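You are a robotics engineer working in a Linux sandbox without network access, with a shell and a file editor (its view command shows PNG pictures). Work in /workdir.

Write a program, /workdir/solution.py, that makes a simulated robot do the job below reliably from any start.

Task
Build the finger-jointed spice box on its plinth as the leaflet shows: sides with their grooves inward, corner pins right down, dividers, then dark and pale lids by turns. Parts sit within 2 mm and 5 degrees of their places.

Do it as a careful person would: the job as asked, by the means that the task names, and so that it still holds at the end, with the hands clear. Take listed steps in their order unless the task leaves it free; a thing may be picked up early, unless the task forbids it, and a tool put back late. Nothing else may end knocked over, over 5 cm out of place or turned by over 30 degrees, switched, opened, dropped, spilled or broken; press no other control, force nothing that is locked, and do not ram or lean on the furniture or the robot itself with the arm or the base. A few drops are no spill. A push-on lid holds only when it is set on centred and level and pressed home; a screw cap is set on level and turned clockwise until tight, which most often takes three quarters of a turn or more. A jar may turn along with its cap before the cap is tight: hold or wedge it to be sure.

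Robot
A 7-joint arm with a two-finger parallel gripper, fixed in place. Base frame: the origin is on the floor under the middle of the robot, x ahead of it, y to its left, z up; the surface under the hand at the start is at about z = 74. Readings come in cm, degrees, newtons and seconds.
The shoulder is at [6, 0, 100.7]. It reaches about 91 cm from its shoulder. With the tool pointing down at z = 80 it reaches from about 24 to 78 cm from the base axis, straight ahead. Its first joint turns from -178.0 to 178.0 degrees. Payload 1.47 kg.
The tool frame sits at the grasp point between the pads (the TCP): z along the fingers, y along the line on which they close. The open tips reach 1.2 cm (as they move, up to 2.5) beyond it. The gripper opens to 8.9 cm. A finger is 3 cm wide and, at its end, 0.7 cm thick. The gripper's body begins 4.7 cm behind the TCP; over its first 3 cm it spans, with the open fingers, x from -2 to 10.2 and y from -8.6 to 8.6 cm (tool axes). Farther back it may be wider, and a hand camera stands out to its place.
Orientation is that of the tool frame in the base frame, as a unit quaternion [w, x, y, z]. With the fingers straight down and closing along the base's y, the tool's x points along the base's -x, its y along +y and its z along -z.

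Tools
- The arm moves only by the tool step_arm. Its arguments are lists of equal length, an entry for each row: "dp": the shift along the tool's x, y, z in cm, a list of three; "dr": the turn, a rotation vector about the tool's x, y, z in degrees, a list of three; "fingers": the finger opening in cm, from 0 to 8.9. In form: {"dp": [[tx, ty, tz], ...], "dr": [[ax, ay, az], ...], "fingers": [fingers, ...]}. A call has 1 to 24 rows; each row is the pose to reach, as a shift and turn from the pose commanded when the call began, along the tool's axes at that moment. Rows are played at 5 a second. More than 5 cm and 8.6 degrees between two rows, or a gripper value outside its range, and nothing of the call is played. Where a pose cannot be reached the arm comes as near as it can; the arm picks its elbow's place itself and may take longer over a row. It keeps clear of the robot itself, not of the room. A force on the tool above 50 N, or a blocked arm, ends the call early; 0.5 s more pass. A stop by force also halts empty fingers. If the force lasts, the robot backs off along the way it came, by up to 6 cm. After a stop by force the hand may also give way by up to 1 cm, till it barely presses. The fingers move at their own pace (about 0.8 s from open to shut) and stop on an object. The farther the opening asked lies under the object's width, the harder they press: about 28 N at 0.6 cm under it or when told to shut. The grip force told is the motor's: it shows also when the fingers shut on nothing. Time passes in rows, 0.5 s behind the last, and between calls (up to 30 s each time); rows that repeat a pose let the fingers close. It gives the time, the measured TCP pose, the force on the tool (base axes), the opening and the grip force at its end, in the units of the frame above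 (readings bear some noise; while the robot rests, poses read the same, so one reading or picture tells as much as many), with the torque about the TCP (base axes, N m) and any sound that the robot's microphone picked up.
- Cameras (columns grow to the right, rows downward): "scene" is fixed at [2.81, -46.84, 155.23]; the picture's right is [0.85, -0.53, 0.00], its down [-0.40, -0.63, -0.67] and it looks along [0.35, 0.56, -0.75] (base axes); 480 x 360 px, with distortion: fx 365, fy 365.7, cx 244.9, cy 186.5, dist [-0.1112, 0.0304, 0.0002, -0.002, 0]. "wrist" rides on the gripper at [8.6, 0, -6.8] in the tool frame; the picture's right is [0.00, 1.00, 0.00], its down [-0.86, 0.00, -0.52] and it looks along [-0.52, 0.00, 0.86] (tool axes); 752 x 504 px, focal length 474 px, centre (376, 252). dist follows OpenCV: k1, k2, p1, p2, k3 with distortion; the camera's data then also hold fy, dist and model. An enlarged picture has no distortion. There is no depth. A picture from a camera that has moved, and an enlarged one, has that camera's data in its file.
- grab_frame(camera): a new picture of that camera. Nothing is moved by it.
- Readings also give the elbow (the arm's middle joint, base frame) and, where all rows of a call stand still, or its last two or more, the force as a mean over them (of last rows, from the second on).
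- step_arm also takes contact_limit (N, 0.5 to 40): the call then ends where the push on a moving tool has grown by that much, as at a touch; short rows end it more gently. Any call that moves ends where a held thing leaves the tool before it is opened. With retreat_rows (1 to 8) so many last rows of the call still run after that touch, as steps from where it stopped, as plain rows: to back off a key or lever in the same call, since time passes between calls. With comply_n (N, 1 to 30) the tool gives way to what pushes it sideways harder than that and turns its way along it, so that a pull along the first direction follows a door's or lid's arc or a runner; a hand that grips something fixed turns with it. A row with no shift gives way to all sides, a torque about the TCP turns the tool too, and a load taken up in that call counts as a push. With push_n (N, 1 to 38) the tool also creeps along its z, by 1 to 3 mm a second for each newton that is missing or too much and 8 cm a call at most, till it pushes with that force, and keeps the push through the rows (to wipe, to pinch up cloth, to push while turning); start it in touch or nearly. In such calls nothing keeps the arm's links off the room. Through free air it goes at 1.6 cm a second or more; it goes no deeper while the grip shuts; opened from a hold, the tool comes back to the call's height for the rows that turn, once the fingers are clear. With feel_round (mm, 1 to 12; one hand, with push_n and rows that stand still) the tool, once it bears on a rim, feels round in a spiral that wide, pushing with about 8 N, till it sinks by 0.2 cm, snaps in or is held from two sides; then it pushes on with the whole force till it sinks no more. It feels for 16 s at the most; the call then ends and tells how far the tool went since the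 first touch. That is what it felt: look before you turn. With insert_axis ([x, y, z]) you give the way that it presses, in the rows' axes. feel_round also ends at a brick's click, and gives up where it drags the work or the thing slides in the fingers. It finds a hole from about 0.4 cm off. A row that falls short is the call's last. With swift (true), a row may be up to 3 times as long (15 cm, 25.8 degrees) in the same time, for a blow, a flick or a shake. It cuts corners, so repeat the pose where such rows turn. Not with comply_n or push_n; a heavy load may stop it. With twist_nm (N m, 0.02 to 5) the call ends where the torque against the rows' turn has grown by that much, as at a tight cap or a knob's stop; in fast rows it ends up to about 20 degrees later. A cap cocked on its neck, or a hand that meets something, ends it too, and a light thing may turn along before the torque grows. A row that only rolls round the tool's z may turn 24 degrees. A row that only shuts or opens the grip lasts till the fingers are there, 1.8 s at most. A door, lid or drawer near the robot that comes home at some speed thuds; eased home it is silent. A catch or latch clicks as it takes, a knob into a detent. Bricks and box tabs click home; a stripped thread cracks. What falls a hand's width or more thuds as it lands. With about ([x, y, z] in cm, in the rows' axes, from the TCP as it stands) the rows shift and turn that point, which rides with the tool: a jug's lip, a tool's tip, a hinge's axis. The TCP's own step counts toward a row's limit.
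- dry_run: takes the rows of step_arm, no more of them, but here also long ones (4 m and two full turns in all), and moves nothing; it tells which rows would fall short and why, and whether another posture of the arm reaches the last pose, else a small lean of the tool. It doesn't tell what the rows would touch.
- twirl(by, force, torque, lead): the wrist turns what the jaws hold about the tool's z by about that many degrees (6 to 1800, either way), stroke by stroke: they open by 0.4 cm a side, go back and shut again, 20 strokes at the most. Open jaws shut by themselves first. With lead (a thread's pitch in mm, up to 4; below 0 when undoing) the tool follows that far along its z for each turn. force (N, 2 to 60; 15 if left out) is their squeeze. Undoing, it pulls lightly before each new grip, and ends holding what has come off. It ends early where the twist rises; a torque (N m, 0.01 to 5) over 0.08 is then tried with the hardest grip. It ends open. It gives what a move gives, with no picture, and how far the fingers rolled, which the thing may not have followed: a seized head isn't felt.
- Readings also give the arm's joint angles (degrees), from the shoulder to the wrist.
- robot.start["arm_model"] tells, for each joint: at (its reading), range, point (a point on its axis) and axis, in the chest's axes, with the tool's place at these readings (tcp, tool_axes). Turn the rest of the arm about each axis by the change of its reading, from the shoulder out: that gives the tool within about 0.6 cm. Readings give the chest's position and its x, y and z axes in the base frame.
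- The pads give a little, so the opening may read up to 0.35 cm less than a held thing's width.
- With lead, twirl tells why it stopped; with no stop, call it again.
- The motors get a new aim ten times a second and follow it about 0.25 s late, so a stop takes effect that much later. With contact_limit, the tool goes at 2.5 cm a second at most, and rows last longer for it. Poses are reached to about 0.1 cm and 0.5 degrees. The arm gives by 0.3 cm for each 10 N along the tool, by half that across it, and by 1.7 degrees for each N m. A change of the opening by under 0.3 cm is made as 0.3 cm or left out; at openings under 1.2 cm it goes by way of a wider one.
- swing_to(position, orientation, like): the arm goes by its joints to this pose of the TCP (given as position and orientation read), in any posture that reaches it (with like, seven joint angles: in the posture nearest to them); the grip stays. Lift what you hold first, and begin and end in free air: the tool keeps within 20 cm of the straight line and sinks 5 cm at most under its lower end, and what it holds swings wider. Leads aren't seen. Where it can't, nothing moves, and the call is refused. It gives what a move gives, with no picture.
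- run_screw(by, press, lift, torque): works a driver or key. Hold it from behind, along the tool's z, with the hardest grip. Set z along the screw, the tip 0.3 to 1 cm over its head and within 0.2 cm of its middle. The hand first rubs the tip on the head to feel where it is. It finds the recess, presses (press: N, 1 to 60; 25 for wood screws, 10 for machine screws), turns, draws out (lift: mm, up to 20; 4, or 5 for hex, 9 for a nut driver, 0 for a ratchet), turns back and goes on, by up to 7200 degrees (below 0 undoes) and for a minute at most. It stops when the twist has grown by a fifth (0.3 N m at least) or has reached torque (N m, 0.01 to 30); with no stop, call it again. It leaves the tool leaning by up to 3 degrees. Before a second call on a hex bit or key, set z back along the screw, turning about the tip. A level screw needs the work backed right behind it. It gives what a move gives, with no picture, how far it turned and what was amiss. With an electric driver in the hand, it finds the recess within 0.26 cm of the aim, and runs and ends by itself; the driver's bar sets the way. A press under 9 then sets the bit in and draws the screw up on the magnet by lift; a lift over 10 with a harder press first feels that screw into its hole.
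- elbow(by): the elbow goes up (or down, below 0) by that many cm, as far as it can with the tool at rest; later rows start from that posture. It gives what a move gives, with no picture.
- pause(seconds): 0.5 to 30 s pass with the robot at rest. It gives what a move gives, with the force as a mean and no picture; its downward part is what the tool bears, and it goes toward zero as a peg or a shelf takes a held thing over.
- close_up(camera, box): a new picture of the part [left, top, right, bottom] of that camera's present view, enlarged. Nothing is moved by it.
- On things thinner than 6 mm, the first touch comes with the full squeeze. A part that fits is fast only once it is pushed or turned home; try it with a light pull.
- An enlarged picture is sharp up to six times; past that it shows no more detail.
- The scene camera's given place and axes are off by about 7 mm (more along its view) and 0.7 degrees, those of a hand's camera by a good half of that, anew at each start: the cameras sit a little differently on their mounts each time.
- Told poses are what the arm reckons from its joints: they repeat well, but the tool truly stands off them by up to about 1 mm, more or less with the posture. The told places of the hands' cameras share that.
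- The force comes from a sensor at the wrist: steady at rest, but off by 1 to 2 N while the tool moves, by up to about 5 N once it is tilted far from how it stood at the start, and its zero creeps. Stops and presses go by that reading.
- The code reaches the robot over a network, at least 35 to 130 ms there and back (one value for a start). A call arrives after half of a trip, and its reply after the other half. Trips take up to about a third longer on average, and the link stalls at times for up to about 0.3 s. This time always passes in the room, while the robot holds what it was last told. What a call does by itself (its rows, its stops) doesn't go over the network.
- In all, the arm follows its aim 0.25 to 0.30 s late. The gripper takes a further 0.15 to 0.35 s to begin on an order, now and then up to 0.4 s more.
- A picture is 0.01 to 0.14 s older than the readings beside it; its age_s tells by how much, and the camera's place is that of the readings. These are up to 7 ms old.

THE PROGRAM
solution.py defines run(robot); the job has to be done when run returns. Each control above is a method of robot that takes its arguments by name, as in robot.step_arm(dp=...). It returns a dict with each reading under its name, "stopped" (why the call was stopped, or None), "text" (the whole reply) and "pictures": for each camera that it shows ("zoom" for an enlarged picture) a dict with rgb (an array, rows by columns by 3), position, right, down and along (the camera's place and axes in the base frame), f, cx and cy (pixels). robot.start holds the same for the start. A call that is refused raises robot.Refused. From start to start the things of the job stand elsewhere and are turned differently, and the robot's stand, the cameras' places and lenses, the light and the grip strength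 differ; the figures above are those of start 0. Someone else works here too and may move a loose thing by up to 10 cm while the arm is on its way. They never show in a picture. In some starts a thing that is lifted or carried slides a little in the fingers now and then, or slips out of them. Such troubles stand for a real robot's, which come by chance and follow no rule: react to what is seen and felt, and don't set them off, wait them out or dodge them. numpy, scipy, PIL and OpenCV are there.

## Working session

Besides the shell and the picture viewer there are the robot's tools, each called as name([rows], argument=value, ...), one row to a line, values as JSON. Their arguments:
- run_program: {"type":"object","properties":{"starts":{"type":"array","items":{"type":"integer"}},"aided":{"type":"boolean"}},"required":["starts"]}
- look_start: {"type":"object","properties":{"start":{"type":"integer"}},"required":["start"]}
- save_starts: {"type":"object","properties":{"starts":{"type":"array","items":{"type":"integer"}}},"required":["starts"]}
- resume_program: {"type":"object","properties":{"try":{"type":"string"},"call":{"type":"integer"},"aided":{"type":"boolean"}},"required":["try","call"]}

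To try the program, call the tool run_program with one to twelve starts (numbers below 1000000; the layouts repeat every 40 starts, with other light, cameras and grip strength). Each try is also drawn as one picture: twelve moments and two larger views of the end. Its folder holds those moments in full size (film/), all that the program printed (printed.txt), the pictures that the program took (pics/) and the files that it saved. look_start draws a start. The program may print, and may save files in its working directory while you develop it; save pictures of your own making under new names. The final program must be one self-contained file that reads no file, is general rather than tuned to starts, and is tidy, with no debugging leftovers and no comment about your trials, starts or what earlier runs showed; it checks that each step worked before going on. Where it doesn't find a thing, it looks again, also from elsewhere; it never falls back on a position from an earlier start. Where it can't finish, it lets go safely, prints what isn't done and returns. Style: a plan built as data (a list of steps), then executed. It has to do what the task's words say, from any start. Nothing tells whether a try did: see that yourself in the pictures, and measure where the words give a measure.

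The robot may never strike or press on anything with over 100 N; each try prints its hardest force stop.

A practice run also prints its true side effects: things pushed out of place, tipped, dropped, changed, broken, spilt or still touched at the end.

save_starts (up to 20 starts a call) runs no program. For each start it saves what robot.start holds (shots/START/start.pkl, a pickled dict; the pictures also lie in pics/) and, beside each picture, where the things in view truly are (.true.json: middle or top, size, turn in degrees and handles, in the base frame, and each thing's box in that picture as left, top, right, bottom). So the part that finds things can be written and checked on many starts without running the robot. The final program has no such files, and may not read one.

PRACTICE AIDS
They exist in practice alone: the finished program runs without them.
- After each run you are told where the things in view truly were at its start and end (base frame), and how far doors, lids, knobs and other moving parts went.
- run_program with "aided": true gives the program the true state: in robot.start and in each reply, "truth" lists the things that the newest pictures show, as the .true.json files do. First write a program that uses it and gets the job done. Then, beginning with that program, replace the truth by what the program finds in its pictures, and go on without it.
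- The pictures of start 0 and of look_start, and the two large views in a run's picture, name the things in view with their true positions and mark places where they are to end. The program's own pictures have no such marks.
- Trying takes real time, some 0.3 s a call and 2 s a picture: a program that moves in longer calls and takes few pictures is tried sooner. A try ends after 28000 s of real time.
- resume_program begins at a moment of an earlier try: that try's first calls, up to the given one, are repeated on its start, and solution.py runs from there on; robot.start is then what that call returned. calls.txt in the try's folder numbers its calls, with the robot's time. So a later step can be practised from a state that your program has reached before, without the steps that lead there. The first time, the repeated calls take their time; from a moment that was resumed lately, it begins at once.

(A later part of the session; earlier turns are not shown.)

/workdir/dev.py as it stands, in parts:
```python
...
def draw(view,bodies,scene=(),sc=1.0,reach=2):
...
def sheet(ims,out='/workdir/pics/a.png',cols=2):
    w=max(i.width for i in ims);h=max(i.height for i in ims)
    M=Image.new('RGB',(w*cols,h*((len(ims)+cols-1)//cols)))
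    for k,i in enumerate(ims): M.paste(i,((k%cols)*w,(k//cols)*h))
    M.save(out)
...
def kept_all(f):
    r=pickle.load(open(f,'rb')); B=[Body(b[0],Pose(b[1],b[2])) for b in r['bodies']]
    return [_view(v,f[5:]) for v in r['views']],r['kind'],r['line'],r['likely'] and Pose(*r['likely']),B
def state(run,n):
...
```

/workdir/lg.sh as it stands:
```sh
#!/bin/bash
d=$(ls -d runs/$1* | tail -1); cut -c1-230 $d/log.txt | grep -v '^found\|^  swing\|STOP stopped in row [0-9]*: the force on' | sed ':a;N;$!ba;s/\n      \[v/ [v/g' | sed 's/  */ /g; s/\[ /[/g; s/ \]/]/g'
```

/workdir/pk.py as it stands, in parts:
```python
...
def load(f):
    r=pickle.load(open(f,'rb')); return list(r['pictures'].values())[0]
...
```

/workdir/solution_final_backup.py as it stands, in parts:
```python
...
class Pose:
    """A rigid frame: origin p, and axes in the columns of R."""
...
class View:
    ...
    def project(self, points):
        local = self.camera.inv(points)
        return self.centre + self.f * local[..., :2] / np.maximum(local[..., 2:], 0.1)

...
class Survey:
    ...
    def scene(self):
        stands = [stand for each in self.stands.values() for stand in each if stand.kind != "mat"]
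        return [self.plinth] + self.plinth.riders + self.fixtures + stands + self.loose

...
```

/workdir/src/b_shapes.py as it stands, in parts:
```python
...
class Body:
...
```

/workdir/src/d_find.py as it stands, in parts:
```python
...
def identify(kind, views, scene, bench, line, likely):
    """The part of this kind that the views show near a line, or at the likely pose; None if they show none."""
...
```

```bash
cd /workdir && for r in 033_start63 033_start96; do echo $r; ./lg.sh $r | cut -c1-170 | grep -v "sight\|(state\| level\|examine\|identify"; done
```

```text
033_start63
calibrated [41.74 5.34 76.25] [0. -0. 90.2] [-0.07 0.4 0.17] [-0.1 0. 0.1] 0.98 [v001] [v002] [v003]
== TRIAL long divider 7.54 [58.59 39.63 73.97] [0. 0. 95.6] 71.7
 gripped 0.47 26.1 [-0.5 -0.3 0.7] [v006]
== test long divider 110.8
 truth [([57.5, 39.4, 74.2], -85.0, 90)]
choice 100.4 True [59.69 39.77 74.19] [-66.6 -73.4 73.4] grasp [0. 0. 4.88] [0. 180. 0.] 0.5 goal [-0. 0. 0.5] [0. -0. 180.]
 shove 46.158 [61.68 39.97 76.69] [179.8 8.8 0.] [-3.98 -0.39 0.]
 behind [0.02 -0.02 -0.18] [-0.6 -0.5 0.3]
 shoved [-0.48 -0.09 -0.15] [0.4 0.1 0.5]
== test long divider 197.1
 truth [([57.4, 39.4, 74.2], -85.0, 90)]
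choice 100.4 True [59.64 39.76 74.19] [-66.5 -73.4 73.4] grasp [0. 0. 4.88] [0. 180. 0.] 0.5 goal [-0. 0. 0.5] [0. -0. 180.]
 shove 47.907 [61.81 39.98 76.98] [-177.5 -8.7 -23.4] [-3.98 -0.39 0.]
 behind [0.03 0.01 -0.15] [-0.1 -0.1 0.1]
 shoved [-1.22 -0.17 -0.09] [-0.4 -0.3 -0.1]
== test long divider 283.9
 truth [([57.3, 39.4, 74.2], -85.0, 90)]
choice 100.4 True [59.48 39.69 74.4] [-68.6 -75.3 72.2] grasp [0. 0. 4.88] [0. 180. 0.] 0.5 goal [-0. 0. 0.5] [0. -0. 180.]
TROUBLE the long divider cannot be taken as it lies
== test long divider 340.1
 truth [([57.3, 39.4, 74.2], -85.0, 90)]
choice 100.4 True [59.52 39.7 74.21] [-66.6 -73.3 73.3] grasp [0. 0. 4.88] [0. 180. 0.] 0.5 goal [-0. 0. 0.5] [0. -0. 180.]
 shove 58.084 [61.35 39.88 77.11] [-172.3 -8.3 -46.2] [-3.98 -0.38 0.]
 behind [0.02 -0.03 -0.26] [-0.1 0.2 0.1]
 shoved [-1.49 -0.17 -0.26] [0.7 0.1 -0.4]
== test long divider 426.9
 truth [([57.3, 39.4, 74.2], -85.0, 90)]
choice 100.4 True [59.47 39.7 74.34] [-68.2 -75.2 72.1] grasp [0. 0. 4.88] [0. 180. 0.] 0.5 goal [-0. 0. 0.5] [0. -0. 180.]
TROUBLE the long divider cannot be taken as it lies
== test long divider 479.3
 truth [([57.3, 39.4, 74.2], -85.0, 90)]
choice 100.4 True [59.5 39.71 74.18] [-66.6 -73.3 73.3] grasp [0. 0. 4.88] [0. 180. 0.] 0.5 goal [-0. 0. 0.5] [0. -0. 180.]
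 shove 58.808 [61.49 39.9 76.67] [-8.6 179.8 -0.] [-3.98 -0.38 0.]
 behind [0.03 -0.01 -0.15] [-0.6 -0.5 0.8]
 shoved [-0.5 -0.05 -0.1] [-0.5 -0.4 0.5]
== test long divider 561.7
 truth [([57.2, 39.3, 74.2], -85.0, 90)]
choice 100.4 True [59.42 39.66 74.18] [-66.6 -73.3 73.3] grasp [0. 0. 4.88] [0. 180. 0.] 0.5 goal [-0. 0. 0.5] [0. -0. 180.]
 shove 61.159 [61.41 39.85 76.67] [-179.8 -8.6 0.] [-3.98 -0.38 0.]
 behind [0.02 -0.03 -0.25] [-0.7 -0.5 0.9]
 shoved [-0.44 -0.08 -0.16] [-0.6 -0.6 0.9]
== TRIAL cross divider -4.036 [20.43 -21.9 73.96] [0. -0. 104.] 646.1
 gripped 0.47 26.7 [-0.1 -0.4 0.5] [v016]
== test cross divider 684.0
 truth [([22.0, -21.4, 75.3], -74.0, 65), ([30.0, -19.6, 77.1], -76.0, 0), ([34.6, -18.5, 77.1], -76.0, 0)]
choice 100.0 True [19.62 -22.1 74.09] [-52.4 38.1 -66.8] grasp [0. 0. 5.68] [0. 180. 0.] 0.5 goal [0. 0. 0.5] [0. 0. 90.]
 shove 3.466 [17.54 -22.73 76.58] [-178.1 -26.3 0.] [3.55 1.07 0.]
 behind [0. 0.02 -0.27] [-0.5 -0.5 0.7]
 shoved [0.68 0.21 -0.22] [-0.7 -0.6 1.2]
== test cross divider 756.9
 truth [([22.1, -21.4, 75.4], -74.0, 65), ([30.0, -19.6, 77.1], -76.0, 0), ([34.6, -18.5, 77.1], -76.0, 0)]
choice 100.0 True [19.72 -22.06 74.16] [-56.2 40.6 -65.6] grasp [0. 0. 5.68] [0. 180. 0.] 0.5 goal [0. 0. 0.5] [0. 0. 90.]
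 shove 3.501 [17.66 -22.69 76.66] [-26.7 178. 0.] [4.17 1.28 0.]
 behind [-0.04 0.02 -0.31] [-0.5 -0.5 0.3]
 shoved [0.6 0.22 -0.28] [-1.6 -1. 0.2]
== test cross divider 829.1
 truth [([22.1, -21.4, 75.4], -74.0, 65), ([30.0, -19.6, 77.1], -76.0, 0), ([34.6, -18.5, 77.1], -76.0, 0)]
choice 100.0 True [19.73 -22.07 74.16] [-56.2 40.5 -65.6] grasp [0. 0. 5.68] [0. 180. 0.] 0.5 goal [0. 0. 0.5] [0. 0. 90.]
 shove 5.148 [17.84 -22.65 76.96] [-174.3 -26.3 -22.9] [4.16 1.28 0.]
 behind [0.02 0.03 -0.3] [-0.2 -0.2 0.1]
 shoved [1.07 0.29 -0.23] [-0.2 -0.4 0.3]
== test cross divider 904.4
 truth [([22.7, -21.4, 75.5], -76.0, 61), ([30.0, -19.6, 77.1], -76.0, 0), ([34.6, -18.5, 77.1], -76.0, 0)]
choice 100.0 True [20.31 -21.85 74.13] [-51.2 40. -68.3] grasp [0. 0. 5.68] [0. 180. 0.] 0.5 goal [0. 0. 0.5] [0. 0. 90.]
 shove 5.272 [18.07 -22.41 76.92] [20.1 -163.9 2.6] [3.59 0.9 0.]
 behind [0.06 -0. -0.26] [-0.3 -0.6 0.7]
 shoved [0.78 0.21 -0.28] [-1. -0.6 1.2]
== test cross divider 978.1
 truth [([22.7, -21.4, 75.5], -76.0, 61), ([30.0, -19.6, 77.1], -76.0, 0), ([34.6, -18.5, 77.1], -76.0, 0)]
choice 100.0 True [20.31 -21.87 74.13] [-51.1 40. -68.3] grasp [0. 0. 5.68] [0. 180. 0.] 0.5 goal [0. 0. 0.5] [0. 0. 90.]
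 shove 5.276 [18.42 -22.34 76.93] [-20.1 163.9 2.6] [3.59 0.89 0.]
 behind [-0.02 0.01 -0.29] [0. -0.5 0.1]
 shoved [0.98 0.3 -0.23] [0. -0.7 0.3]
== test cross divider 1047.0
 truth [([22.6, -21.3, 75.5], -76.0, 61), ([30.0, -19.6, 77.1], -76.0, 0), ([34.6, -18.5, 77.1], -76.0, 0)]
choice 100.0 True [20.29 -21.83 74.15] [-51.2 40.1 -68.3] grasp [0. 0. 5.68] [0. 180. 0.] 0.5 goal [0. 0. 0.5] [0. 0. 90.]
 shove 7.379 [18.06 -22.38 77.05] [-169.2 -20.7 -45.3] [3.6 0.9 0.]
 behind [-0. -0.02 -0.25] [-0.1 0.2 0.1]
 shoved [1.81 0.44 -0.2] [0.7 1.2 3.4]
== test cross divider 1124.3
 truth [([22.6, -21.4, 75.5], -76.0, 61), ([30.0, -19.6, 77.1], -76.0, 0), ([34.7, -18.5, 77.1], -76.0, 0)]
choice 100.0 True [20.26 -21.86 74.14] [-51.6 40.3 -68.2] grasp [0. 0. 5.68] [0. 180. 0.] 0.5 goal [0. 0. 0.5] [0. 0. 90.]
 shove 7.623 [18.36 -22.33 77.04] [18.3 -149. 4.9] [3.66 0.91 0.]
 behind [-0. 0.03 -0.32] [-0.4 0.1 0.5]
 shoved [1.17 0.33 -0.31] [-1.3 -0.9 1.3]
== TRIAL cross divider -0.329 [38. -17.53 73.96] [-0. -0. 103.9] 1195.9
 gripped 0.47 26.5 [-0.3 -0.4 0.3] [v026]
 SOUND : thud
== test cross divider 1231.8
 truth [([15.2, -28.8, 0.2], -151.0, 90), ([36.4, -18.0, 74.2], -75.0, 90), ([30.1, -19.6, 77.2], -75.0, 4)]
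choice 100.0 True [38.96 -17.18 74.17] [-49.9 -64.9 88.7] grasp [0. 0. 5.68] [0. 180. 0.] 0.5 goal [0. 0. 0.5] [0. 0. 90.]
 shove 3.201 [40.97 -16.65 76.67] [-178.5 -23. -0.] [-5.92 -1.55 0.]
 behind [0.02 0. -0.14] [-0.1 -0.4 0.2]
 shoved [-5.86 -1.56 -0.07] [0.7 0. 0.5]
== test cross divider 1308.1
 truth [([15.2, -28.8, 0.2], -151.0, 90), ([31.0, -19.4, 74.2], -75.0, 90), ([26.7, -20.6, 77.1], -75.0, 0)]
choice 100.0 True [28.32 -20.11 75.25] [-76.8 60.6 -56.7] grasp [0. 0. 5.68] [0. 180. 0.] 0.5 goal [0. 0. 0.5] [0. 0. 90.]
TROUBLE the cross divider cannot be taken as it lies
== test cross divider 1360.0
 truth [([15.2, -28.8, 0.2], -151.0, 90), ([31.0, -19.4, 74.2], -75.0, 90), ([26.7, -20.6, 77.1], -75.0, 0)]
choice 100.0 True [28.26 -20.16 75.35] [-77.7 61.6 -56.4] grasp [0. 0. 5.68] [0. 180. 0.] 0.5 goal [0. 0. 0.5] [0. 0. 90.]
TROUBLE the cross divider cannot be taken as it lies
== test cross divider 1413.0
 truth [([15.2, -28.8, 0.2], -151.0, 90), ([31.0, -19.4, 74.2], -75.0, 90), ([26.7, -20.6, 77.1], -75.0, 0)]
choice 100.0 True [28.32 -20.11 75.26] [-75.7 60.4 -56.3] grasp [0. 0. 5.68] [0. 180. 0.] 0.5 goal [0. 0. 0.5] [0. 0. 90.]
TROUBLE the cross divider cannot be taken as it lies
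== test cross divider 1466.4
 truth [([15.2, -28.8, 0.2], -151.0, 90), ([31.0, -19.4, 74.2], -75.0, 90), ([26.7, -20.6, 77.1], -75.0, 0)]
choice 100.0 True [28.38 -20.09 75.14] [-75.9 59.5 -57.] grasp [0. 0. 5.68] [0. 180. 0.] 0.5 goal [0. 0. 0.5] [0. 0. 90.]
TROUBLE the cross divider cannot be taken as it lies
== test cross divider 1520.8
 truth [([15.2, -28.8, 0.2], -151.0, 90), ([31.0, -19.4, 74.2], -75.0, 90), ([26.7, -20.6, 77.1], -75.0, 0)]
choice 100.0 True [33.71 -19.15 75.] [-58.4 -77.5 81.] grasp [0. 0. 5.68] [0. 180. 0.] 0.5 goal [0. 0. 0.5] [0. 0. 90.]
TROUBLE the cross divider cannot be taken as it lies
== test cross divider 1575.6
 truth [([15.2, -28.8, 0.2], -151.0, 90), ([31.0, -19.4, 74.2], -75.0, 90), ([26.7, -20.6, 77.1], -75.0, 0)]
choice 100.0 True [33.58 -18.8 75.07] [-59.2 -77.1 81.1] grasp [0. 0. 5.68] [0. 180. 0.] 0.5 goal [0. 0. 0.5] [0. 0. 90.]
TROUBLE the cross divider cannot be taken as it lies
== TRIAL long side -2.7 [25.14 5.28 73.95] [0. -0. 90.2] 1628.9
 gripped 1.4 27.9 [0.1 0.2 0.8] [v036]
== test long side 1672.2
 truth [([28.6, 5.2, 74.7], 90.0, 90), ([47.3, 38.4, 77.4], 95.0, 0)]
choice 100.4 True [25.51 5.26 74.65] [69.2 69.4 69.4] grasp [-0. -0. 6.22] [180. -0. 0.] 1.4 goal [0. -5.9 0.] [0. 0. 0.]
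 shove 11.851 [28.45 19.42 77.14] [-127. -127.5 0.] [-1.25 -3.72 0.]
 behind [-0.04 0.04 -0.29] [0.1 -0.1 0.2]
 shoved [-1.28 -3.7 -0.33] [-0.4 0.2 0.3]
== test long side 1747.6
 truth [([28.4, 2.1, 74.7], 91.0, 90), ([47.3, 38.4, 77.4], 95.0, 0)]
choice 100.4 True [25.39 2.03 74.66] [68.5 70.5 70.5] grasp [-0. -0. 6.22] [180. -0. 0.] 1.4 goal [0. -5.9 0.] [0. 0. 0.]
 shove 11.653 [27.98 16.26 77.15] [125.5 129.1 -0.] [-1.16 -3.75 0.]
 behind [0.03 -0.02 -0.35] [0. -0.2 0.2]
 shoved [-1.18 -3.8 -0.34] [0. 0.4 0.2]
== test long side 1821.7
 truth [([28.4, -1.1, 74.7], 93.0, 90), ([47.3, 38.4, 77.4], 95.0, 0)]
choice 35.9 False [25.4 -1.26 74.65] [67.6 71.9 71.9] grasp [8.3 2.6 3.] [87.8 -23.5 -23.5] 6.0 goal [42.1 32.04 86.52] [73.5 -66.7 72.9]
 gripped 6.01 27.8 [0. 0.4 0.2] [v042]
 put down 0 1.389 [0.5 0.4 -0.8] 6.01
 put down 0.1 1.379 [0.4 0.6 -0.9] 6.01
 put down -0.1 1.409 [0.6 0.6 -0.8] 6.01
 put down 0.2 1.389 [0.3 0.6 -0.4] 6.01
 put down -0.2 1.409 [0.9 0.7 -0.3] 6.01
 put down 0.3 1.379 [0.6 0.4 -0.9] 6.01
 put down -0.3 1.399 [0.9 0.6 -0.9] 6.01
 put down 0.4 1.389 [0.8 0.6 -0.6] 6.01
 put down -0.4 1.409 [0.8 0.7 -0.7] 6.01
 put down 0.55 0.019 [0.4 0.2 -0.7] 6.01
== test long side 1924.4
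 truth [([42.4, 29.0, 86.5], 4.0, 90), ([47.3, 38.4, 77.4], 95.0, 0)]
choice 9.1 True [42.08 32.06 86.53] [73.1 -66.7 73.1] grasp [0.61 0. 6.62] [-0. -150. -0.] 1.4 goal [0. -5.9 0.] [0. 0. 0.]
 gripped 1.4 27.7 [0.2 0.4 -0.5] [v046]
 put down 0 -0.186 [-0.3 -0.1 0.4] 1.4
DONE long side 3
033_start96
calibrated [56.67 20.28 76.16] [0. 0. 90.] [0.22 -0.04 -0.07] [-0. -0. 0.5] 0.976 [v001] [v002] [v003]
== TRIAL long divider 132.682 [70.15 54.27 73.83] [-0. 0. 97.8] 69.1
== TRIAL cross divider -3.683 [33.91 -3.89 73.84] [-0. -0. 85.9] 69.1
 gripped 0.48 26.9 [1.2 -0.3 0.1] [v006]
 SOUND : thud, thud
== test cross divider 104.1
 truth [([36.9, -4.3, 0.2], -94.0, 90), ([43.7, -4.6, 77.1], -94.0, 0), ([48.5, -5.0, 77.1], -94.0, 0)] [v012] [v013] [v014] [v015] [v016] [v017] [v018] [v019] [v020] [v0
 UNWIND [-11.3, 76.1, 9.2, 27.0, 110.6, -86.0, -77.5]
choice 0.5 True [43.59 -4.54 74.26] [-0. 0. 85.8] grasp [0. 0. 5.68] [0. 180. 0.] 0.5 goal [-0. 0. 0.5] [-0. -0. 90.]
 gripped 0.48 27.0 [0.7 0.6 -0.4] [v037]
 SOUND : thud stopped in row 4: the held thing 
 STOP stopped in row 4: the held thing left th [0.1 0.3 -0.2] 0.0
TROUBLE stopped in row 4: the held thing left the tool; the commanded pose is now the measured one
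DROPPED cross divider [38.86 -4.28 90.97] in box frame [-24.57 17.79 14.81]
== test cross divider 531.9
 truth [([36.9, -4.3, 0.2], -94.0, 90), ([16.4, -5.8, 6.1], -112.0, 118), ([48.4, -4.9, 77.1], -94.0, 0)] [v046] [v047] [v048] [v049] [v050] [v051] [v052] [v053] [v054] [
choice 0.5 True [43.67 -4.58 74.24] [-0. -0. 86.] grasp [0. 0. 5.68] [0. 180. 0.] 0.5 goal [-0. 0. 0.5] [-0. -0. 90.]
TROUBLE the cross divider has been moved
== test cross divider 1011.5
 truth [([36.9, -4.3, 0.2], -94.0, 90), ([16.4, -5.8, 6.1], -112.0, 118), ([48.4, -4.9, 77.1], -94.0, 0)] [v077] [v078] [v079] [v080] [v081] [v082] [v083] [v084] [v085] [
choice 3.4 True [48.46 -4.92 74.24] [-0. -0. 86.] grasp [0.41 0. 6.04] [-0. -160. -0.] 0.5 goal [-0. 0. 0.5] [-0. -0. 90.]
 gripped 0.48 26.8 [0.1 0.5 0.5] [v103]
 put down 0 1.414 [-1.4 0.6 1.] 0.48
 put down 0.1 1.424 [-0.8 0.9 1.] 0.48
 put down -0.1 1.394 [-0.9 1. 0.7] 0.48
 put down 0.2 -0.006 [-0.9 1. 0.7] 0.48
DONE cross divider 2
== TRIAL cross divider -3.428 [35.16 -3.93 73.83] [0.1 -0.2 85.9] 1478.5
 gripped 0.48 26.2 [-0.6 0.7 0.6] [v106]
== test cross divider 1512.2
 truth [([36.9, -4.3, 0.2], -94.0, 90), ([16.4, -5.8, 6.1], -111.0, 118), ([37.0, -4.2, 76.0], -94.0, 90)] [v108] [v109] [v110] [v111] [v112] [v113] [v114] [v115] [v116] 
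choice 29.2 False [34.17 -3.96 75.93] [-67.2 72.4 -72.4] grasp [1.03 -2.52 2.75] [-87.8 -23.5 23.5] 5.5 goal [47.95 -9.62 79.73] [-72.3 -67.2 -72.2]
 gripped 5.47 27.7 [-0.6 0.9 1.5] [v135]
 put down 0 1.439 [-1. 1.2 0.8] 5.47
 put down 0.1 1.499 [-0.8 1.6 0.6] 5.47
 put down -0.1 0.079 [-0.6 1.3 1.2] 5.47
== test cross divider 1892.3
 truth [([36.9, -4.3, 0.2], -94.0, 90), ([16.4, -5.8, 6.0], -111.0, 117), ([48.0, -6.9, 79.9], 83.0, 90)] [v137] [v138] [v139] [v140] [v141] [v142] [v143] [v144] [v145] [
choice 11.0 True [47.66 -9.6 79.78] [-72.5 -67.1 -72.5] grasp [1.77 0. 5.91] [-0. -130. -0.] 0.5 goal [-0. 0. 0.5] [-0. -0. 90.]
 gripped 0.48 26.6 [0. 1.4 0.9] [v162]
 put down 0 1.728 [-1.1 1.6 1.2] 0.48
 put down 0.1 1.598 [-0.8 1.3 0.8] 0.48
 put down -0.1 1.708 [-1. 1.3 1.2] 0.48
 put down 0.2 0.308 [-1.2 1.8 1.4] 0.48
DONE cross divider 1
== TRIAL long side -1.294 [40.07 20.29 73.86] [0. 0. 90.] 2186.0
 gripped 1.4 28.2 [-0.4 1.7 1.6] [v165]
== test long side 2227.8
 truth [([43.5, 20.4, 74.7], 90.0, 90), ([59.2, 52.8, 77.4], 98.0, 0)]
choice 100.4 True [40.38 20.41 74.53] [69.3 69.2 69.2] grasp [-0. -0. 6.22] [180. -0. 0.] 1.4 goal [0. -5.9 0.] [-0. -0. -0.]
 shove 11.648 [43.36 6.25 77.03] [127.4 127.2 0.] [-1.26 3.72 0.]
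 behind [0.02 -0. -0.34] [-0.7 1.3 1.]
 shoved [-1.26 3.72 -0.27] [-0.8 1.1 1.6]
== test long side 2300.6
 truth [([43.4, 23.6, 74.7], 88.0, 90), ([59.2, 52.8, 77.4], 98.0, 0)]
choice 100.4 True [40.28 23.68 74.54] [70.2 67.8 67.8] grasp [-0. -0. 6.22] [180. -0. 0.] 1.4 goal [0. -5.9 0.] [-0. -0. -0.]
TROUBLE the long side cannot be taken as it lies
== test long side 2348.3
 truth [([43.4, 23.6, 74.7], 88.0, 90), ([59.2, 52.8, 77.4], 98.0, 0)]
choice 100.4 True [40.28 23.68 74.53] [70.2 67.8 67.8] grasp [-0. -0. 6.22] [180. -0. 0.] 1.4 goal [0. -5.9 0.] [-0. -0. -0.]
TROUBLE the long side cannot be taken as it lies
== test long side 2394.3
 truth [([43.4, 23.6, 74.7], 88.0, 90), ([59.2, 52.8, 77.4], 98.0, 0)]
choice 100.4 True [40.27 23.68 74.54] [70.2 67.8 67.8] grasp [-0. -0. 6.22] [180. -0. 0.] 1.4 goal [0. -5.9 0.] [-0. -0. -0.]
TROUBLE the long side cannot be taken as it lies
== test long side 2441.8
 truth [([43.4, 23.6, 74.7], 88.0, 90), ([59.2, 52.8, 77.4], 98.0, 0)]
choice 100.4 True [40.28 23.67 74.54] [70.2 67.8 67.8] grasp [-0. -0. 6.22] [180. -0. 0.] 1.4 goal [0. -5.9 0.] [-0. -0. -0.]
TROUBLE the long side cannot be taken as it lies
== test long side 2488.4
 truth [([43.4, 23.6, 74.7], 88.0, 90), ([59.2, 52.8, 77.4], 98.0, 0)]
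choice 100.4 True [40.29 23.69 74.54] [70.2 67.8 67.8] grasp [-0. -0. 6.22] [180. -0. 0.] 1.4 goal [0. -5.9 0.] [-0. -0. -0.]
TROUBLE the long side cannot be taken as it lies
== test long side 2533.7
 truth [([43.4, 23.6, 74.7], 88.0, 90), ([59.2, 52.8, 77.4], 98.0, 0)]
choice 100.4 True [40.29 23.7 74.55] [70.2 67.8 67.8] grasp [-0. -0. 6.22] [180. -0. 0.] 1.4 goal [0. -5.9 0.] [-0. -0. -0.]
TROUBLE the long side cannot be taken as it lies
```

```bash
cd /workdir && ./lg.sh 033_start101 | sed -n '/TRIAL cross divider -2.713/,/DONE cross/p' | cut -c1-200 | grep -v "(state\|truth" | head -70; grep -n "^2[6-9][0-9] \|^3[0-9][0-9] " runs/033_start101/calls.txt | awk '$2>860 && $2<945' | cut -c1-260
```

```text
== TRIAL cross divider -2.713 [29.63 -8.43 73.87] [-0. -0. 90.9] 559.7
 sight 0.99 [-0.03 -0.06 0.01] [0. 0. 0.18] [v015]
 sight 0.94 [-0.02 -0.01 0.04] [-0.05 0.04 -0.07] [v016]
 gripped 0.49 27.3 [0. 0.1 0.4] [v017]
== test cross divider 598.3
 examine cross divider [27.16 -8.48 73.85] [v018]
 identify [(0.95, 0.79), (0.9, 0.79), (0.9, 0.79), (0.9, 0.79), (0.32, 0.18)]
 level 0.947 0.873 2.262
choice 35.7 False [29.97 -8.49 74.35] [-70.7 -71.3 68.4] grasp [3.56 -2.47 2.75] [41.8 -100.8 -100.8] 5.5 goal [34.61 -3.65 79.82] [69.9 -68.8 70.]
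 sight 0.97 [-0.02 0.12 0.01] [0.05 -0.01 0.03] [v019]
 sight 0.51 [-0. 0.03 0.] [0.06 -0. 0.06] [v020]
 gripped 2.34 27.4 [-25.3 10.8 21.1]
TROUBLE the fingers missed the cross divider
== test cross divider 665.9
 examine cross divider [28.65 -14.74 73.85] [v021]
 identify [(0.95, 0.78), (0.94, 0.78), (0.94, 0.78), (0.94, 0.78), (0.2, -0.12)]
 level 0.945 0.819 3.277
choice 100.1 True [31.39 -14.67 74.34] [-71.7 -71.7 67.8] grasp [0. 0. 5.68] [0. 180. 0.] 0.5 goal [-0. 0. 0.5] [-0. 0. 90.]
 shove 7.585 [28.63 -7.17 76.67] [-127.4 127.2 -0.] [0. -4. 0.]
 behind [-0. -0.01 -0.13] [-0.6 0.3 -0.1]
 shoved [-0.02 -3.97 -0.11] [-0.1 1.2 0.1]
== test cross divider 743.0
 examine cross divider [28.67 -18.21 73.85] [v022]
 identify [(0.89, 0.81), (0.89, 0.8), (0.89, 0.8), (0.89, 0.81), (0.9, 0.81)]
 level 0.897 0.823 1.08
choice 45.1 False [31.43 -18.2 74.23] [-70.2 -70. 68.8] grasp [-0.44 -2.47 2.75] [41.8 -100.8 -100.8] 5.5 goal [34.61 -3.65 79.82] [69.9 -68.8 70.]
 sight 1.0 [-0.03 0.09 -0.03] [-0.01 0.05 0.03] [v023]
 sight 0.96 [0.01 0.05 0.] [-0.01 0.03 -0.12] [v024]
 gripped 5.53 27.6 [-3.2 1.9 11.5] [v025]
 put down 0 1.503 [1.6 0.7 0.9] 5.53
 put down 0.1 1.513 [1.4 0.4 0.5] 5.53
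 put down -0.1 1.493 [1.5 0.6 1.1] 5.53
 put down 0.2 0.113 [1.8 0.3 0.7] 5.49
== test cross divider 831.0
 examine cross divider [34.18 -6.36 73.85] [v026]
 identify [(0.94, 0.19), (0.94, 0.19), (0.94, 0.19), (0.94, 0.19), (0.94, 0.19)]
 level 0.936 0.443 3.312
choice 12.4 True [34.36 -3.6 79.77] [68.6 -71.2 72.6] grasp [2.64 0. 6.04] [-0. -140. -0.] 0.5 goal [-0. 0. 0.5] [-0. 0. 90.]
 sight 0.74 [0.03 -0.02 0.05] [0.01 -0.08 -0.04] [v027]
 sight 0.69 [-0. 0. -0.02] [0.15 -0.12 0.03] [v028]
TROUBLE the fingers met something at the cross divider
== test cross divider 885.3
 examine cross divider [34.19 -6.42 73.85] [v029]
 identify [(0.93, 0.19), (0.93, 0.19), (0.93, 0.19), (0.93, 0.19), (0.93, 0.19)]
 level 0.927 0.402 3.309
choice 20.3 True [34.36 -3.59 79.77] [68.8 -71.2 72.7] grasp [2.64 0. 6.04] [-0. -140. -0.] 0.5 goal [-0. 0. 0.5] [-0. 0. 90.]
 sight 0.74 [0.03 -0.01 0.01] [-0.23 -0.05 -0.02] [v030]
TROUBLE stopped in row 5: the force on the tool passed its limit at 50 N (the readings are from after the stop); the commanded pose is now the measured one
== test cross divider 941.7
choice 21.1 False [34.37 -3.6 79.8] [70.1 67.5 -65.9] grasp [-3.59 0. 6.09] [0. 150. 0.] 0.5 goal [34.7 -8.41 74.32] [0. -0.1 -89.]
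 sight 0.98 [0.01 -0.03 0.06] [0.19 -0.01 -0.07] [v031]
 sight 0.88 [-0.17 -0. 0.19] [-0.18 -0.03 -0.08] [v032]
 gripped 0.53 26.6 [0.4 1. -1.9] [v033]
 put down 0 0.223 [-0.4 -0.4 2.3] 0.49
== test cross divider 991.4
 examine cross divider [34.86 -8.64 73.85] [v034]
 identify [(0.98, 0.13), (0.98, 0.13), (0.98, 0.13), (0.98, 0.13), (0.98, 0.13)]
 level 0.984 0.984 0.19
choice 0.5 True [34.79 -8.53 74.29] [-0. 0. 91.1] grasp [0. 0. 5.68] [0. 180. 0.] 0.5 goal [-0. 0. 0.5] [-0. 0. 90.]
 sight 1.0 [-0.05 -0.01 0.03] [0. 0. 0.03] [v035]
 sight 0.9 [0.02 0.02 -0.02] [0.04 0.04 -0.14] [v036]
 gripped 0.49 27.3 [-0.7 0.3 0.1] [v037]
 put down 0 -0.02 [-0.3 0.6 0.5] 0.49
DONE cross divider 6
335:335 875.4 s step_arm
336:336 876.4 s swing_to
337:337 877.5 s step_arm
338:338 877.6 s grab_frame
339:339 879.4 s step_arm
340:340 879.4 s grab_frame
341:341 880.7 s step_arm
342:342 881.7 s step_arm
343:343 883.8 s pause
344:344 885.3 s step_arm
345:345 887.3 s step_arm
346:346 889.1 s swing_to
347:347 890.3 s step_arm
348:348 890.4 s grab_frame
349:349 892.6 s step_arm
350:350 893.4 s swing_to
351:351 894.5 s step_arm
352:352 894.6 s grab_frame
353:353 897.8 s step_arm
354:354 898.7 s swing_to
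355:355 899.8 s step_arm
356:356 899.9 s grab_frame
357:357 905.1 s step_arm
358:358 906.0 s swing_to
359:359 907.1 s step_arm
360:360 907.2 s grab_frame
361:361 934.5 s step_arm
362:362 935.4 s swing_to
363:363 936.6 s step_arm
364:364 936.6 s grab_frame
365:365 938.1 s step_arm
366:366 940.2 s pause
367:367 941.7 s step_arm
```

```bash
cd /workdir && export OMP_NUM_THREADS=1 && cat > t47.py <<'EOF'
from dev import *
ims=[]
for f in ['runs/033_start101/v018_examine.pk','runs/033_start101/v021_examine.pk']+sorted(glob.glob('runs/033_start63/v02[7-9]_examine.pk'))[:1]:
    views,kind,line,likely,B=kept_all(f); bench=pickle.load(open(f,'rb'))['bench']
    part=identify(kind,views,B,Body('bench',Pose((0,0,bench))),line,likely); print(f,'z',(part.pose(part.shape.corners)[:,2]-bench).round(2))
    for v in views:
        c=v.project(part.middle); im=draw(v,[part],B,sc=2); ims.append(im.crop((int(c[0]*2)-190,int(c[1]*2)-190,int(c[0]*2)+190,int(c[1]*2)+190)))
sheet(ims,cols=4)
b=state('033_start101',12); 
for n in range(10,16):
    b=state('033_start101',n); print(n,[ (p.kind,p.pose.p) for p in b.lost+b.loose if not p.stand], b.arm.aim.p)
EOF
python3 t47.py
```

```text
  identify [(0.95, 0.79), (0.9, 0.79), (0.9, 0.79), (0.9, 0.79), (0.32, 0.18)]
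  level 0.9468545081967213 0.8728751713807148 2.262396951838277
runs/033_start101/v018_examine.pk z [0.75 0.53 0.25 0.03 0.76 0.54 0.26 0.04]
  identify [(0.95, 0.78), (0.94, 0.78), (0.94, 0.78), (0.94, 0.78), (0.2, -0.12)]
  level 0.9451774781058668 0.8189632288730997 3.277355586333134
runs/033_start101/v021_examine.pk z [ 0.75  0.43  0.25 -0.07  0.74  0.42  0.24 -0.08]
  identify [(0.82, 0.47), (0.82, 0.46), (0.82, 0.47), (0.83, 0.45), (0.29, 0.17)]
runs/033_start63/v027_examine.pk z [ 0.45  2.13 -0.03  1.65  0.48  2.15  0.    1.68]
10 [('cross divider', array([29.961, -8.502, 74.228]))] [27.094 -4.963 88.407]
11 [('cross divider', array([ 31.364, -18.637,  74.342]))] [ 28.635 -10.171  87.908]
12 [('cross divider', array([34.456, -3.697, 79.949]))] [39.888 -6.312 82.348]
13 [('cross divider', array([34.372, -3.623, 79.801]))] [ 34.617 -12.976  92.547]
14 [('cross divider', array([34.368, -3.605, 79.8  ]))] [ 34.27  -12.83   92.489]
15 [('cross divider', array([34.731, -8.41 , 74.538]))] [34.596 -2.811 84.179]
```

View /workdir/pics/a.png

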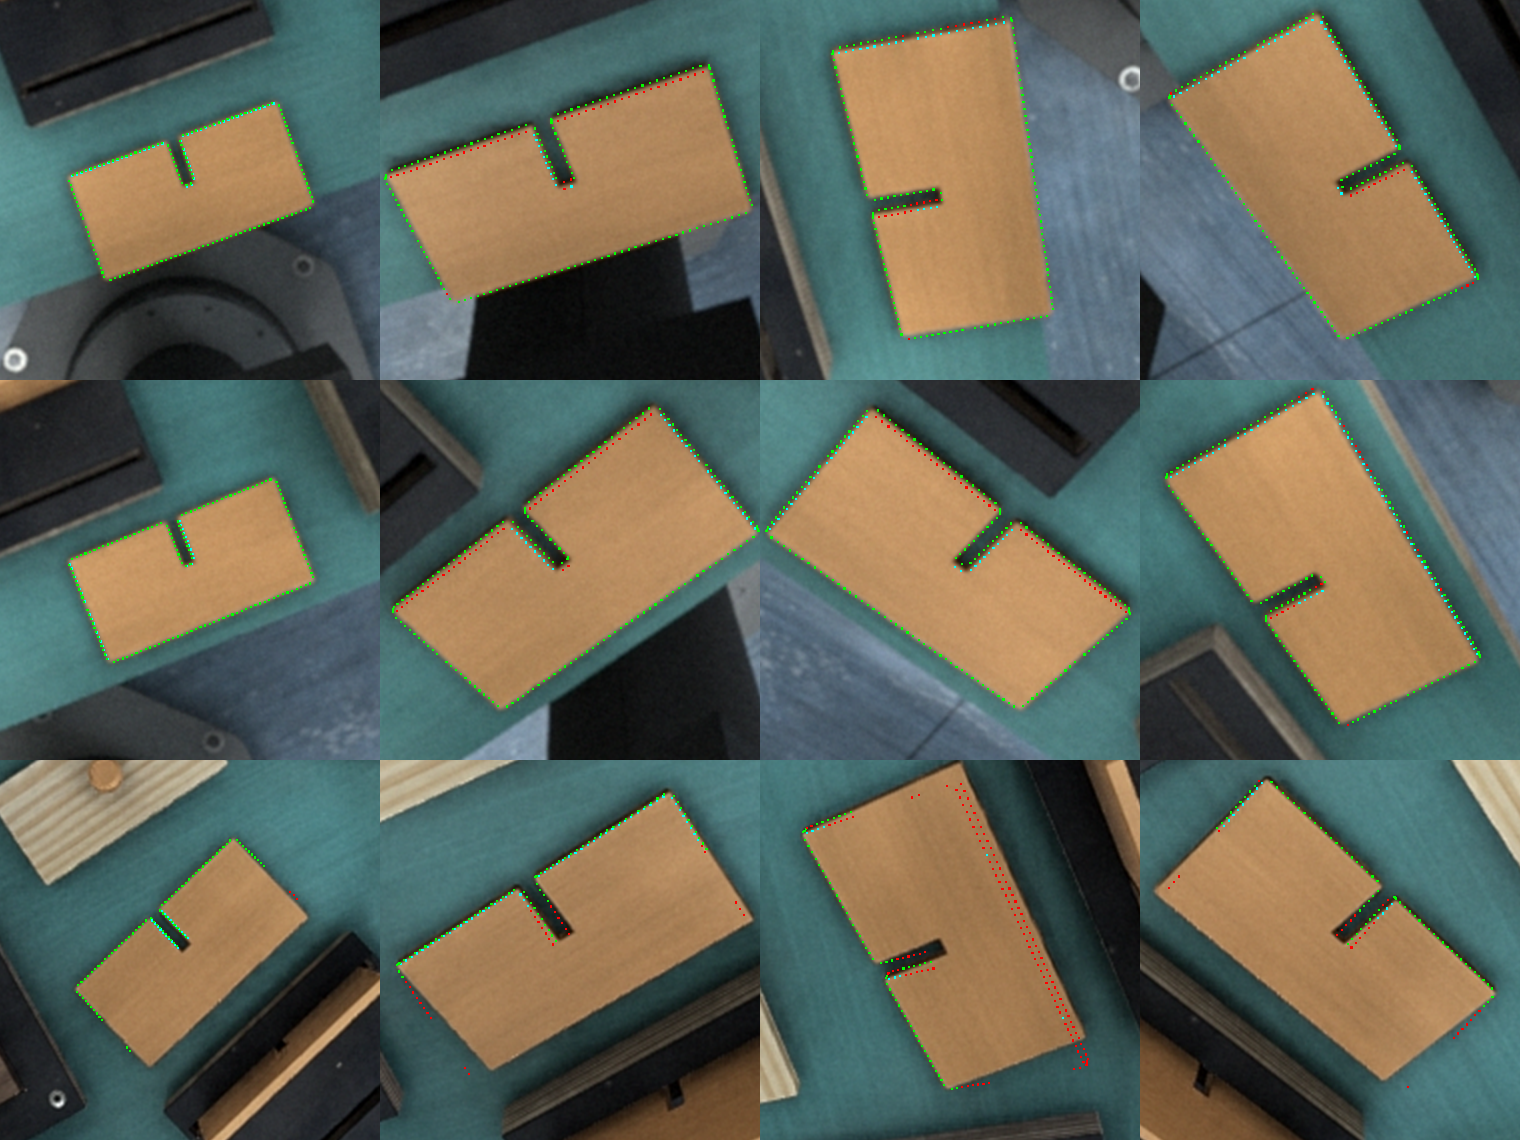

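```bash
cd /workdir && for d in runs/0[123]*; do f=$d/log.txt; [ -f $f ] || continue; awk -v d=$d '/^DROPPED|^INJECT/{want=1; s=$0} want&&/^found again/{print d, "|", prev, "|", s, "->", $0; want=0} /^TROUBLE/{prev=substr($0,9,22)} want&&/^  truth/{print d, "|", s, "-> NOT FOUND", substr($0,1,150); want=0}' $f; done | sed 's/  */ /g; s/\[ /[/g; s/ \]/]/g; s/runs\///' | cut -c1-210; python3 - <<'EOF'
import json,glob
f=sorted(glob.glob('/workdir/shots/*/pics/*scene.true.json'))[0]
d=json.load(open(f))
for t in (d if isinstance(d,list) else d.get('things',d)):
    if 'board' in t['name'] or 'block' in t['name']: print(t)
EOF
```

```text
016_start4 | the pin is not right d | DROPPED short side [31.25 49.64 89.89] in box frame [29.28 15.62 13.74] -> found again pin [40.89 31.63 75.31] [-0.9 -1.1 -78.4]
017_start1 | | DROPPED cross divider [33.57 1.38 91.09] in box frame [-18.94 13.24 14.96] -> found again cross divider [30.83 -2.29 75.65] [-0. -0. 89.]
017_start1 | | DROPPED pin [36.69 -9.56 95.15] in box frame [-29.88 10.11 19.02] -> found again pin [35.1 -13.55 75.83] [-68.8 -66.1 -74.4]
017_start1 | the fingers met someth | DROPPED long divider [52.47 44.71 90.55] in box frame [24.4 -5.64 14.42] -> found again long divider [53.08 47.97 75.63] [0. 0. -95.6]
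017_start1 | the fingers met someth | DROPPED short side [32.5 50.02 91.58] in box frame [29.7 14.33 15.45] -> found again short side [31.12 52.01 74.25] [-0. 0. 84.4]
017_start1 | the fingers met someth | DROPPED dark lid [48.67 -17.84 89.55] in box frame [-38.16 -1.87 13.42] -> found again dark lid [49.03 -22.17 75.79] [-165.3 71.2 0.]
017_start6 | | DROPPED cross divider [38.29 -5.42 91.18] in box frame [-15.68 3.49 15.] -> found again cross divider [37.36 -9.92 75.7] [-0. -0. 90.1]
017_start6 | | DROPPED pin [27.04 -27.11 95.16] in box frame [-37.36 14.74 18.98] -> found again pin [28.14 -13.68 76.02] [73.7 -66.3 73.7]
017_start6 | the pin cannot be take | DROPPED long divider [50.48 39.11 90.37] in box frame [28.85 -8.72 14.19] -> found again long divider [51.25 41.56 75.71] [-0. -0. 91.9]
017_start6 | the pin cannot be take | DROPPED long side [41.06 38.77 91.65] in box frame [28.51 0.7 15.47] -> found again long side [40.99 41.93 81.06] [128. -122.7 3.9]
017_start6 | the pin cannot be take | DROPPED pale lid [44.62 -6.32 89.66] in box frame [-16.58 -2.84 13.48] -> found again pale lid [44.28 -11.38 75.83] [-126.9 127.7 0.]
024_start57 | stopped in row 6: the | DROPPED long side [9.73 67.3 91.91] in box frame [30.42 -2.69 15.8] -> found again long side [6. 63.32 76.41] [-85.6 33. -33.]
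025_start60 | injected drop | DROPPED short side [33.78 47.29 91.7] in box frame [32.04 7.9 15.47] -> found again short side [34.2 47.99 76.46] [-68.1 -71.1 71.1]
025_start60 | injected drop | DROPPED pin [39.25 -28.35 95.65] in box frame [-43.63 2.74 19.42] -> found again pin [39.24 -28.31 74.56] [-0. 0. -174.6]
025_start60 | injected drop | DROPPED pin [34.49 -29.04 95.64] in box frame [-44.3 7.5 19.41] -> found again pin [34.5 -29.16 74.53] [-1.6 -3. -58.5]
025_start60 | injected drop | DROPPED pale lid [52.99 -4.61 91.08] in box frame [-19.94 -11.1 14.85] -> found again pale lid [62.57 -14.06 73.98] [0. 0. -41.8]
025_start61 | injected drop | DROPPED short side [33.71 48.1 91.57] in box frame [32.83 13.14 15.42] -> found again short side [38.86 48.39 77.09] [73.7 -80. -67.5]
025_start62 | injected drop | DROPPED long side [48.28 55.41 91.88] in box frame [30.09 3.48 15.7] -> found again long side [48.32 55.76 80.38] [126.1 -128.4 0.]
025_start96 | injected drop | DROPPED long side [51.48 23.42 91.85] in box frame [3.12 5.22 15.77] -> found again long side [53.12 26.57 76.58] [-0. 0. -49.9]
025_start96 | stopped in row 6: the | DROPPED short side [52.37 41.74 91.52] in box frame [21.44 4.35 15.44] -> found again short side [50.82 45.02 75.53] [-0. 0. 126.6]
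025_start96 | injected drop | DROPPED long divider [60.67 36.09 91.01] in box frame [15.8 -3.95 14.93] -> found again long divider [65.06 41.46 75.76] [-24.1 106.8 -119.1]
029_start96 | stopped in row 17: the | DROPPED long divider [56.84 53.31 97.02] in box frame [33.02 -0.1 20.94] -> found again long divider [66.52 58.28 74.11] [-73.5 62.2 -62.2]
030_start101 | injected drop | DROPPED long side [45.09 47.06 91.55] in box frame [31.85 1.79 15.38] -> found again long side [45.92 47. 76.2] [-64.1 -58.9 69.9]
030_start104 | injected drop | DROPPED long side [3.77 70.84 92.06] in box frame [32.02 -1.08 15.75] -> found again long side [3.41 71.16 74.41] [0. -0. 132.8]
030_start110 | injected drop | DROPPED long divider [56.51 39.8 90.75] in box frame [29.49 -9.76 14.55] -> found again long divider [56.44 39.93 74.3] [0. 0. -96.5]
030_start136 | injected drop | DROPPED long side [59.24 52.12 92.04] in box frame [31.86 -2.39 15.88] -> found again long side [59.24 52.66 74.33] [0. -0. 97.8]
030_start136 | stopped in row 10: the | DROPPED pin [55.06 13.85 95.5] in box frame [-6.41 1.8 19.34] -> found again pin [54.6 7.73 75.24] [-0. -0. -101.9]
030_start136 | injected drop | DROPPED long divider [65.47 47.5 91.06] in box frame [27.24 -8.62 14.9] -> found again long divider [64.48 52.97 75.96] [-64.3 -76.5 76.5]
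030_start136 | stopped in row 5: the | DROPPED cross divider [38.93 -4.34 91.34] in box frame [-24.59 17.93 15.18] -> found again cross divider [39.08 -4.11 74.25] [-3. -2.8 86.]
030_start136 | injected drop | DROPPED cross divider [43.73 -4.69 91.49] in box frame [-24.94 13.13 15.33] -> found again cross divider [43.68 -4.64 74.29] [2.9 2.5 86.1]
030_start136 | stopped in row 5: the | DROPPED cross divider [44.01 -4.77 91.46] in box frame [-25.02 12.85 15.3] -> found again cross divider [43.66 -4.75 74.27] [-0. -0. 86.2]
030_start136 | injected drop | DROPPED cross divider [54.29 8.74 91.38] in box frame [-11.52 2.57 15.22] -> found again cross divider [51.38 -1.4 75.86] [-55.7 93.6 -89.5]
030_start136 | stopped in row 16: the | DROPPED cross divider [47.2 -6.24 92.87] in box frame [-26.5 9.66 16.71] -> found again cross divider [52.62 -16.52 77.85] [-90.3 -49.1 65.6]
030_start136 | injected drop | DROPPED dark lid [62.76 -20.71 90.1] in box frame [-40.97 -5.9 13.94] -> found again dark lid [62.84 -20.64 73.9] [-0. -0. 65.5]
030_start136 | injected drop | DROPPED dark lid [70.19 -5.27 91.15] in box frame [-25.53 -13.33 14.99] -> found again dark lid [70.44 -5.51 73.93] [0. 0. 77.5]
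030_start136 | injected drop | DROPPED pale lid [83.15 -22.49 91.52] in box frame [-42.75 -26.29 15.36] -> found again pale lid [83.65 -22.7 73.97] [-0. 0. -106.2]
031_start101 | injected drop | DROPPED pin [34.65 -25.23 95.56] in box frame [-40.46 12.1 19.42] -> found again pin [34.75 -25.51 74.48] [0. -0. 93.7]
031_start101 | injected drop | DROPPED pin [29.86 -25.48 95.57] in box frame [-40.72 16.89 19.43] -> found again pin [29.76 -25.68 74.55] [-0. -0. 44.3]
031_start101 | injected drop | DROPPED pin [35. -30.01 95.54] in box frame [-45.24 11.74 19.4] -> found again pin [34.88 -30.34 74.46] [0. -0. 79.5]
031_start101 | injected drop | DROPPED long divider [56.04 43.5 90.66] in box frame [28.31 -9.18 14.52] -> found again long divider [56.22 46.12 74.3] [0. -0. -94.8]
031_start101 | injected drop | DROPPED cross divider [34.67 -8.37 91.44] in box frame [-23.6 12.11 15.3] -> found again cross divider [34.73 -8.52 77.33] [-94.6 -96.2 48.4]
031_start104 | injected drop | DROPPED long side [3.8 70.87 91.99] in box frame [32.01 -1.11 15.73] -> found again long side [3.45 70.94 75.24] [10.1 22. 131.4]
031_start63 | injected drop | DROPPED long side [41.78 37.99 91.62] in box frame [32.65 -0.13 15.41] -> found again long side [40.89 37.99 76.16] [59.6 65.7 78.]
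031_start63 | injected drop | DROPPED long side [43.7 41.02 88.66] in box frame [35.67 -2.05 12.45] -> found again long side [40.9 38. 76.43] [66.7 73.2 73.2]
031_start63 | injected drop | DROPPED pin [35.49 -38.24 95.56] in box frame [-43.57 6.35 19.35] -> found again pin [35.51 -38.23 74.53] [0. -0. 122.3]
031_start63 | injected drop | DROPPED pin [36.6 -33.53 95.58] in box frame [-38.86 5.23 19.37] -> found again pin [36.59 -33.53 74.52] [0. -0. 11.9]
031_start63 | injected drop | DROPPED long divider [52.9 39.07 90.7] in box frame [33.7 -11.25 14.49] -> found again long divider [54.71 39.13 76.11] [-90.7 82.3 -52.2]
031_start64 | injected drop | DROPPED short side [18.32 56.16 91.61] in box frame [11.45 -0.83 15.42] -> found again short side [13.29 59.51 75.33] [-12.7 93. -124.7]
033_start96 | DROPPED cross divider [38.86 -4.28 90.97] in box frame [-24.57 17.79 14.81] -> NOT FOUND truth [([36.9, -4.3, 0.2], -94.0, 90), ([16.4, -5.8, 6.1], -112.0, 118), ([48.4, -4.9, 77.1], -94.0, 0)]
```

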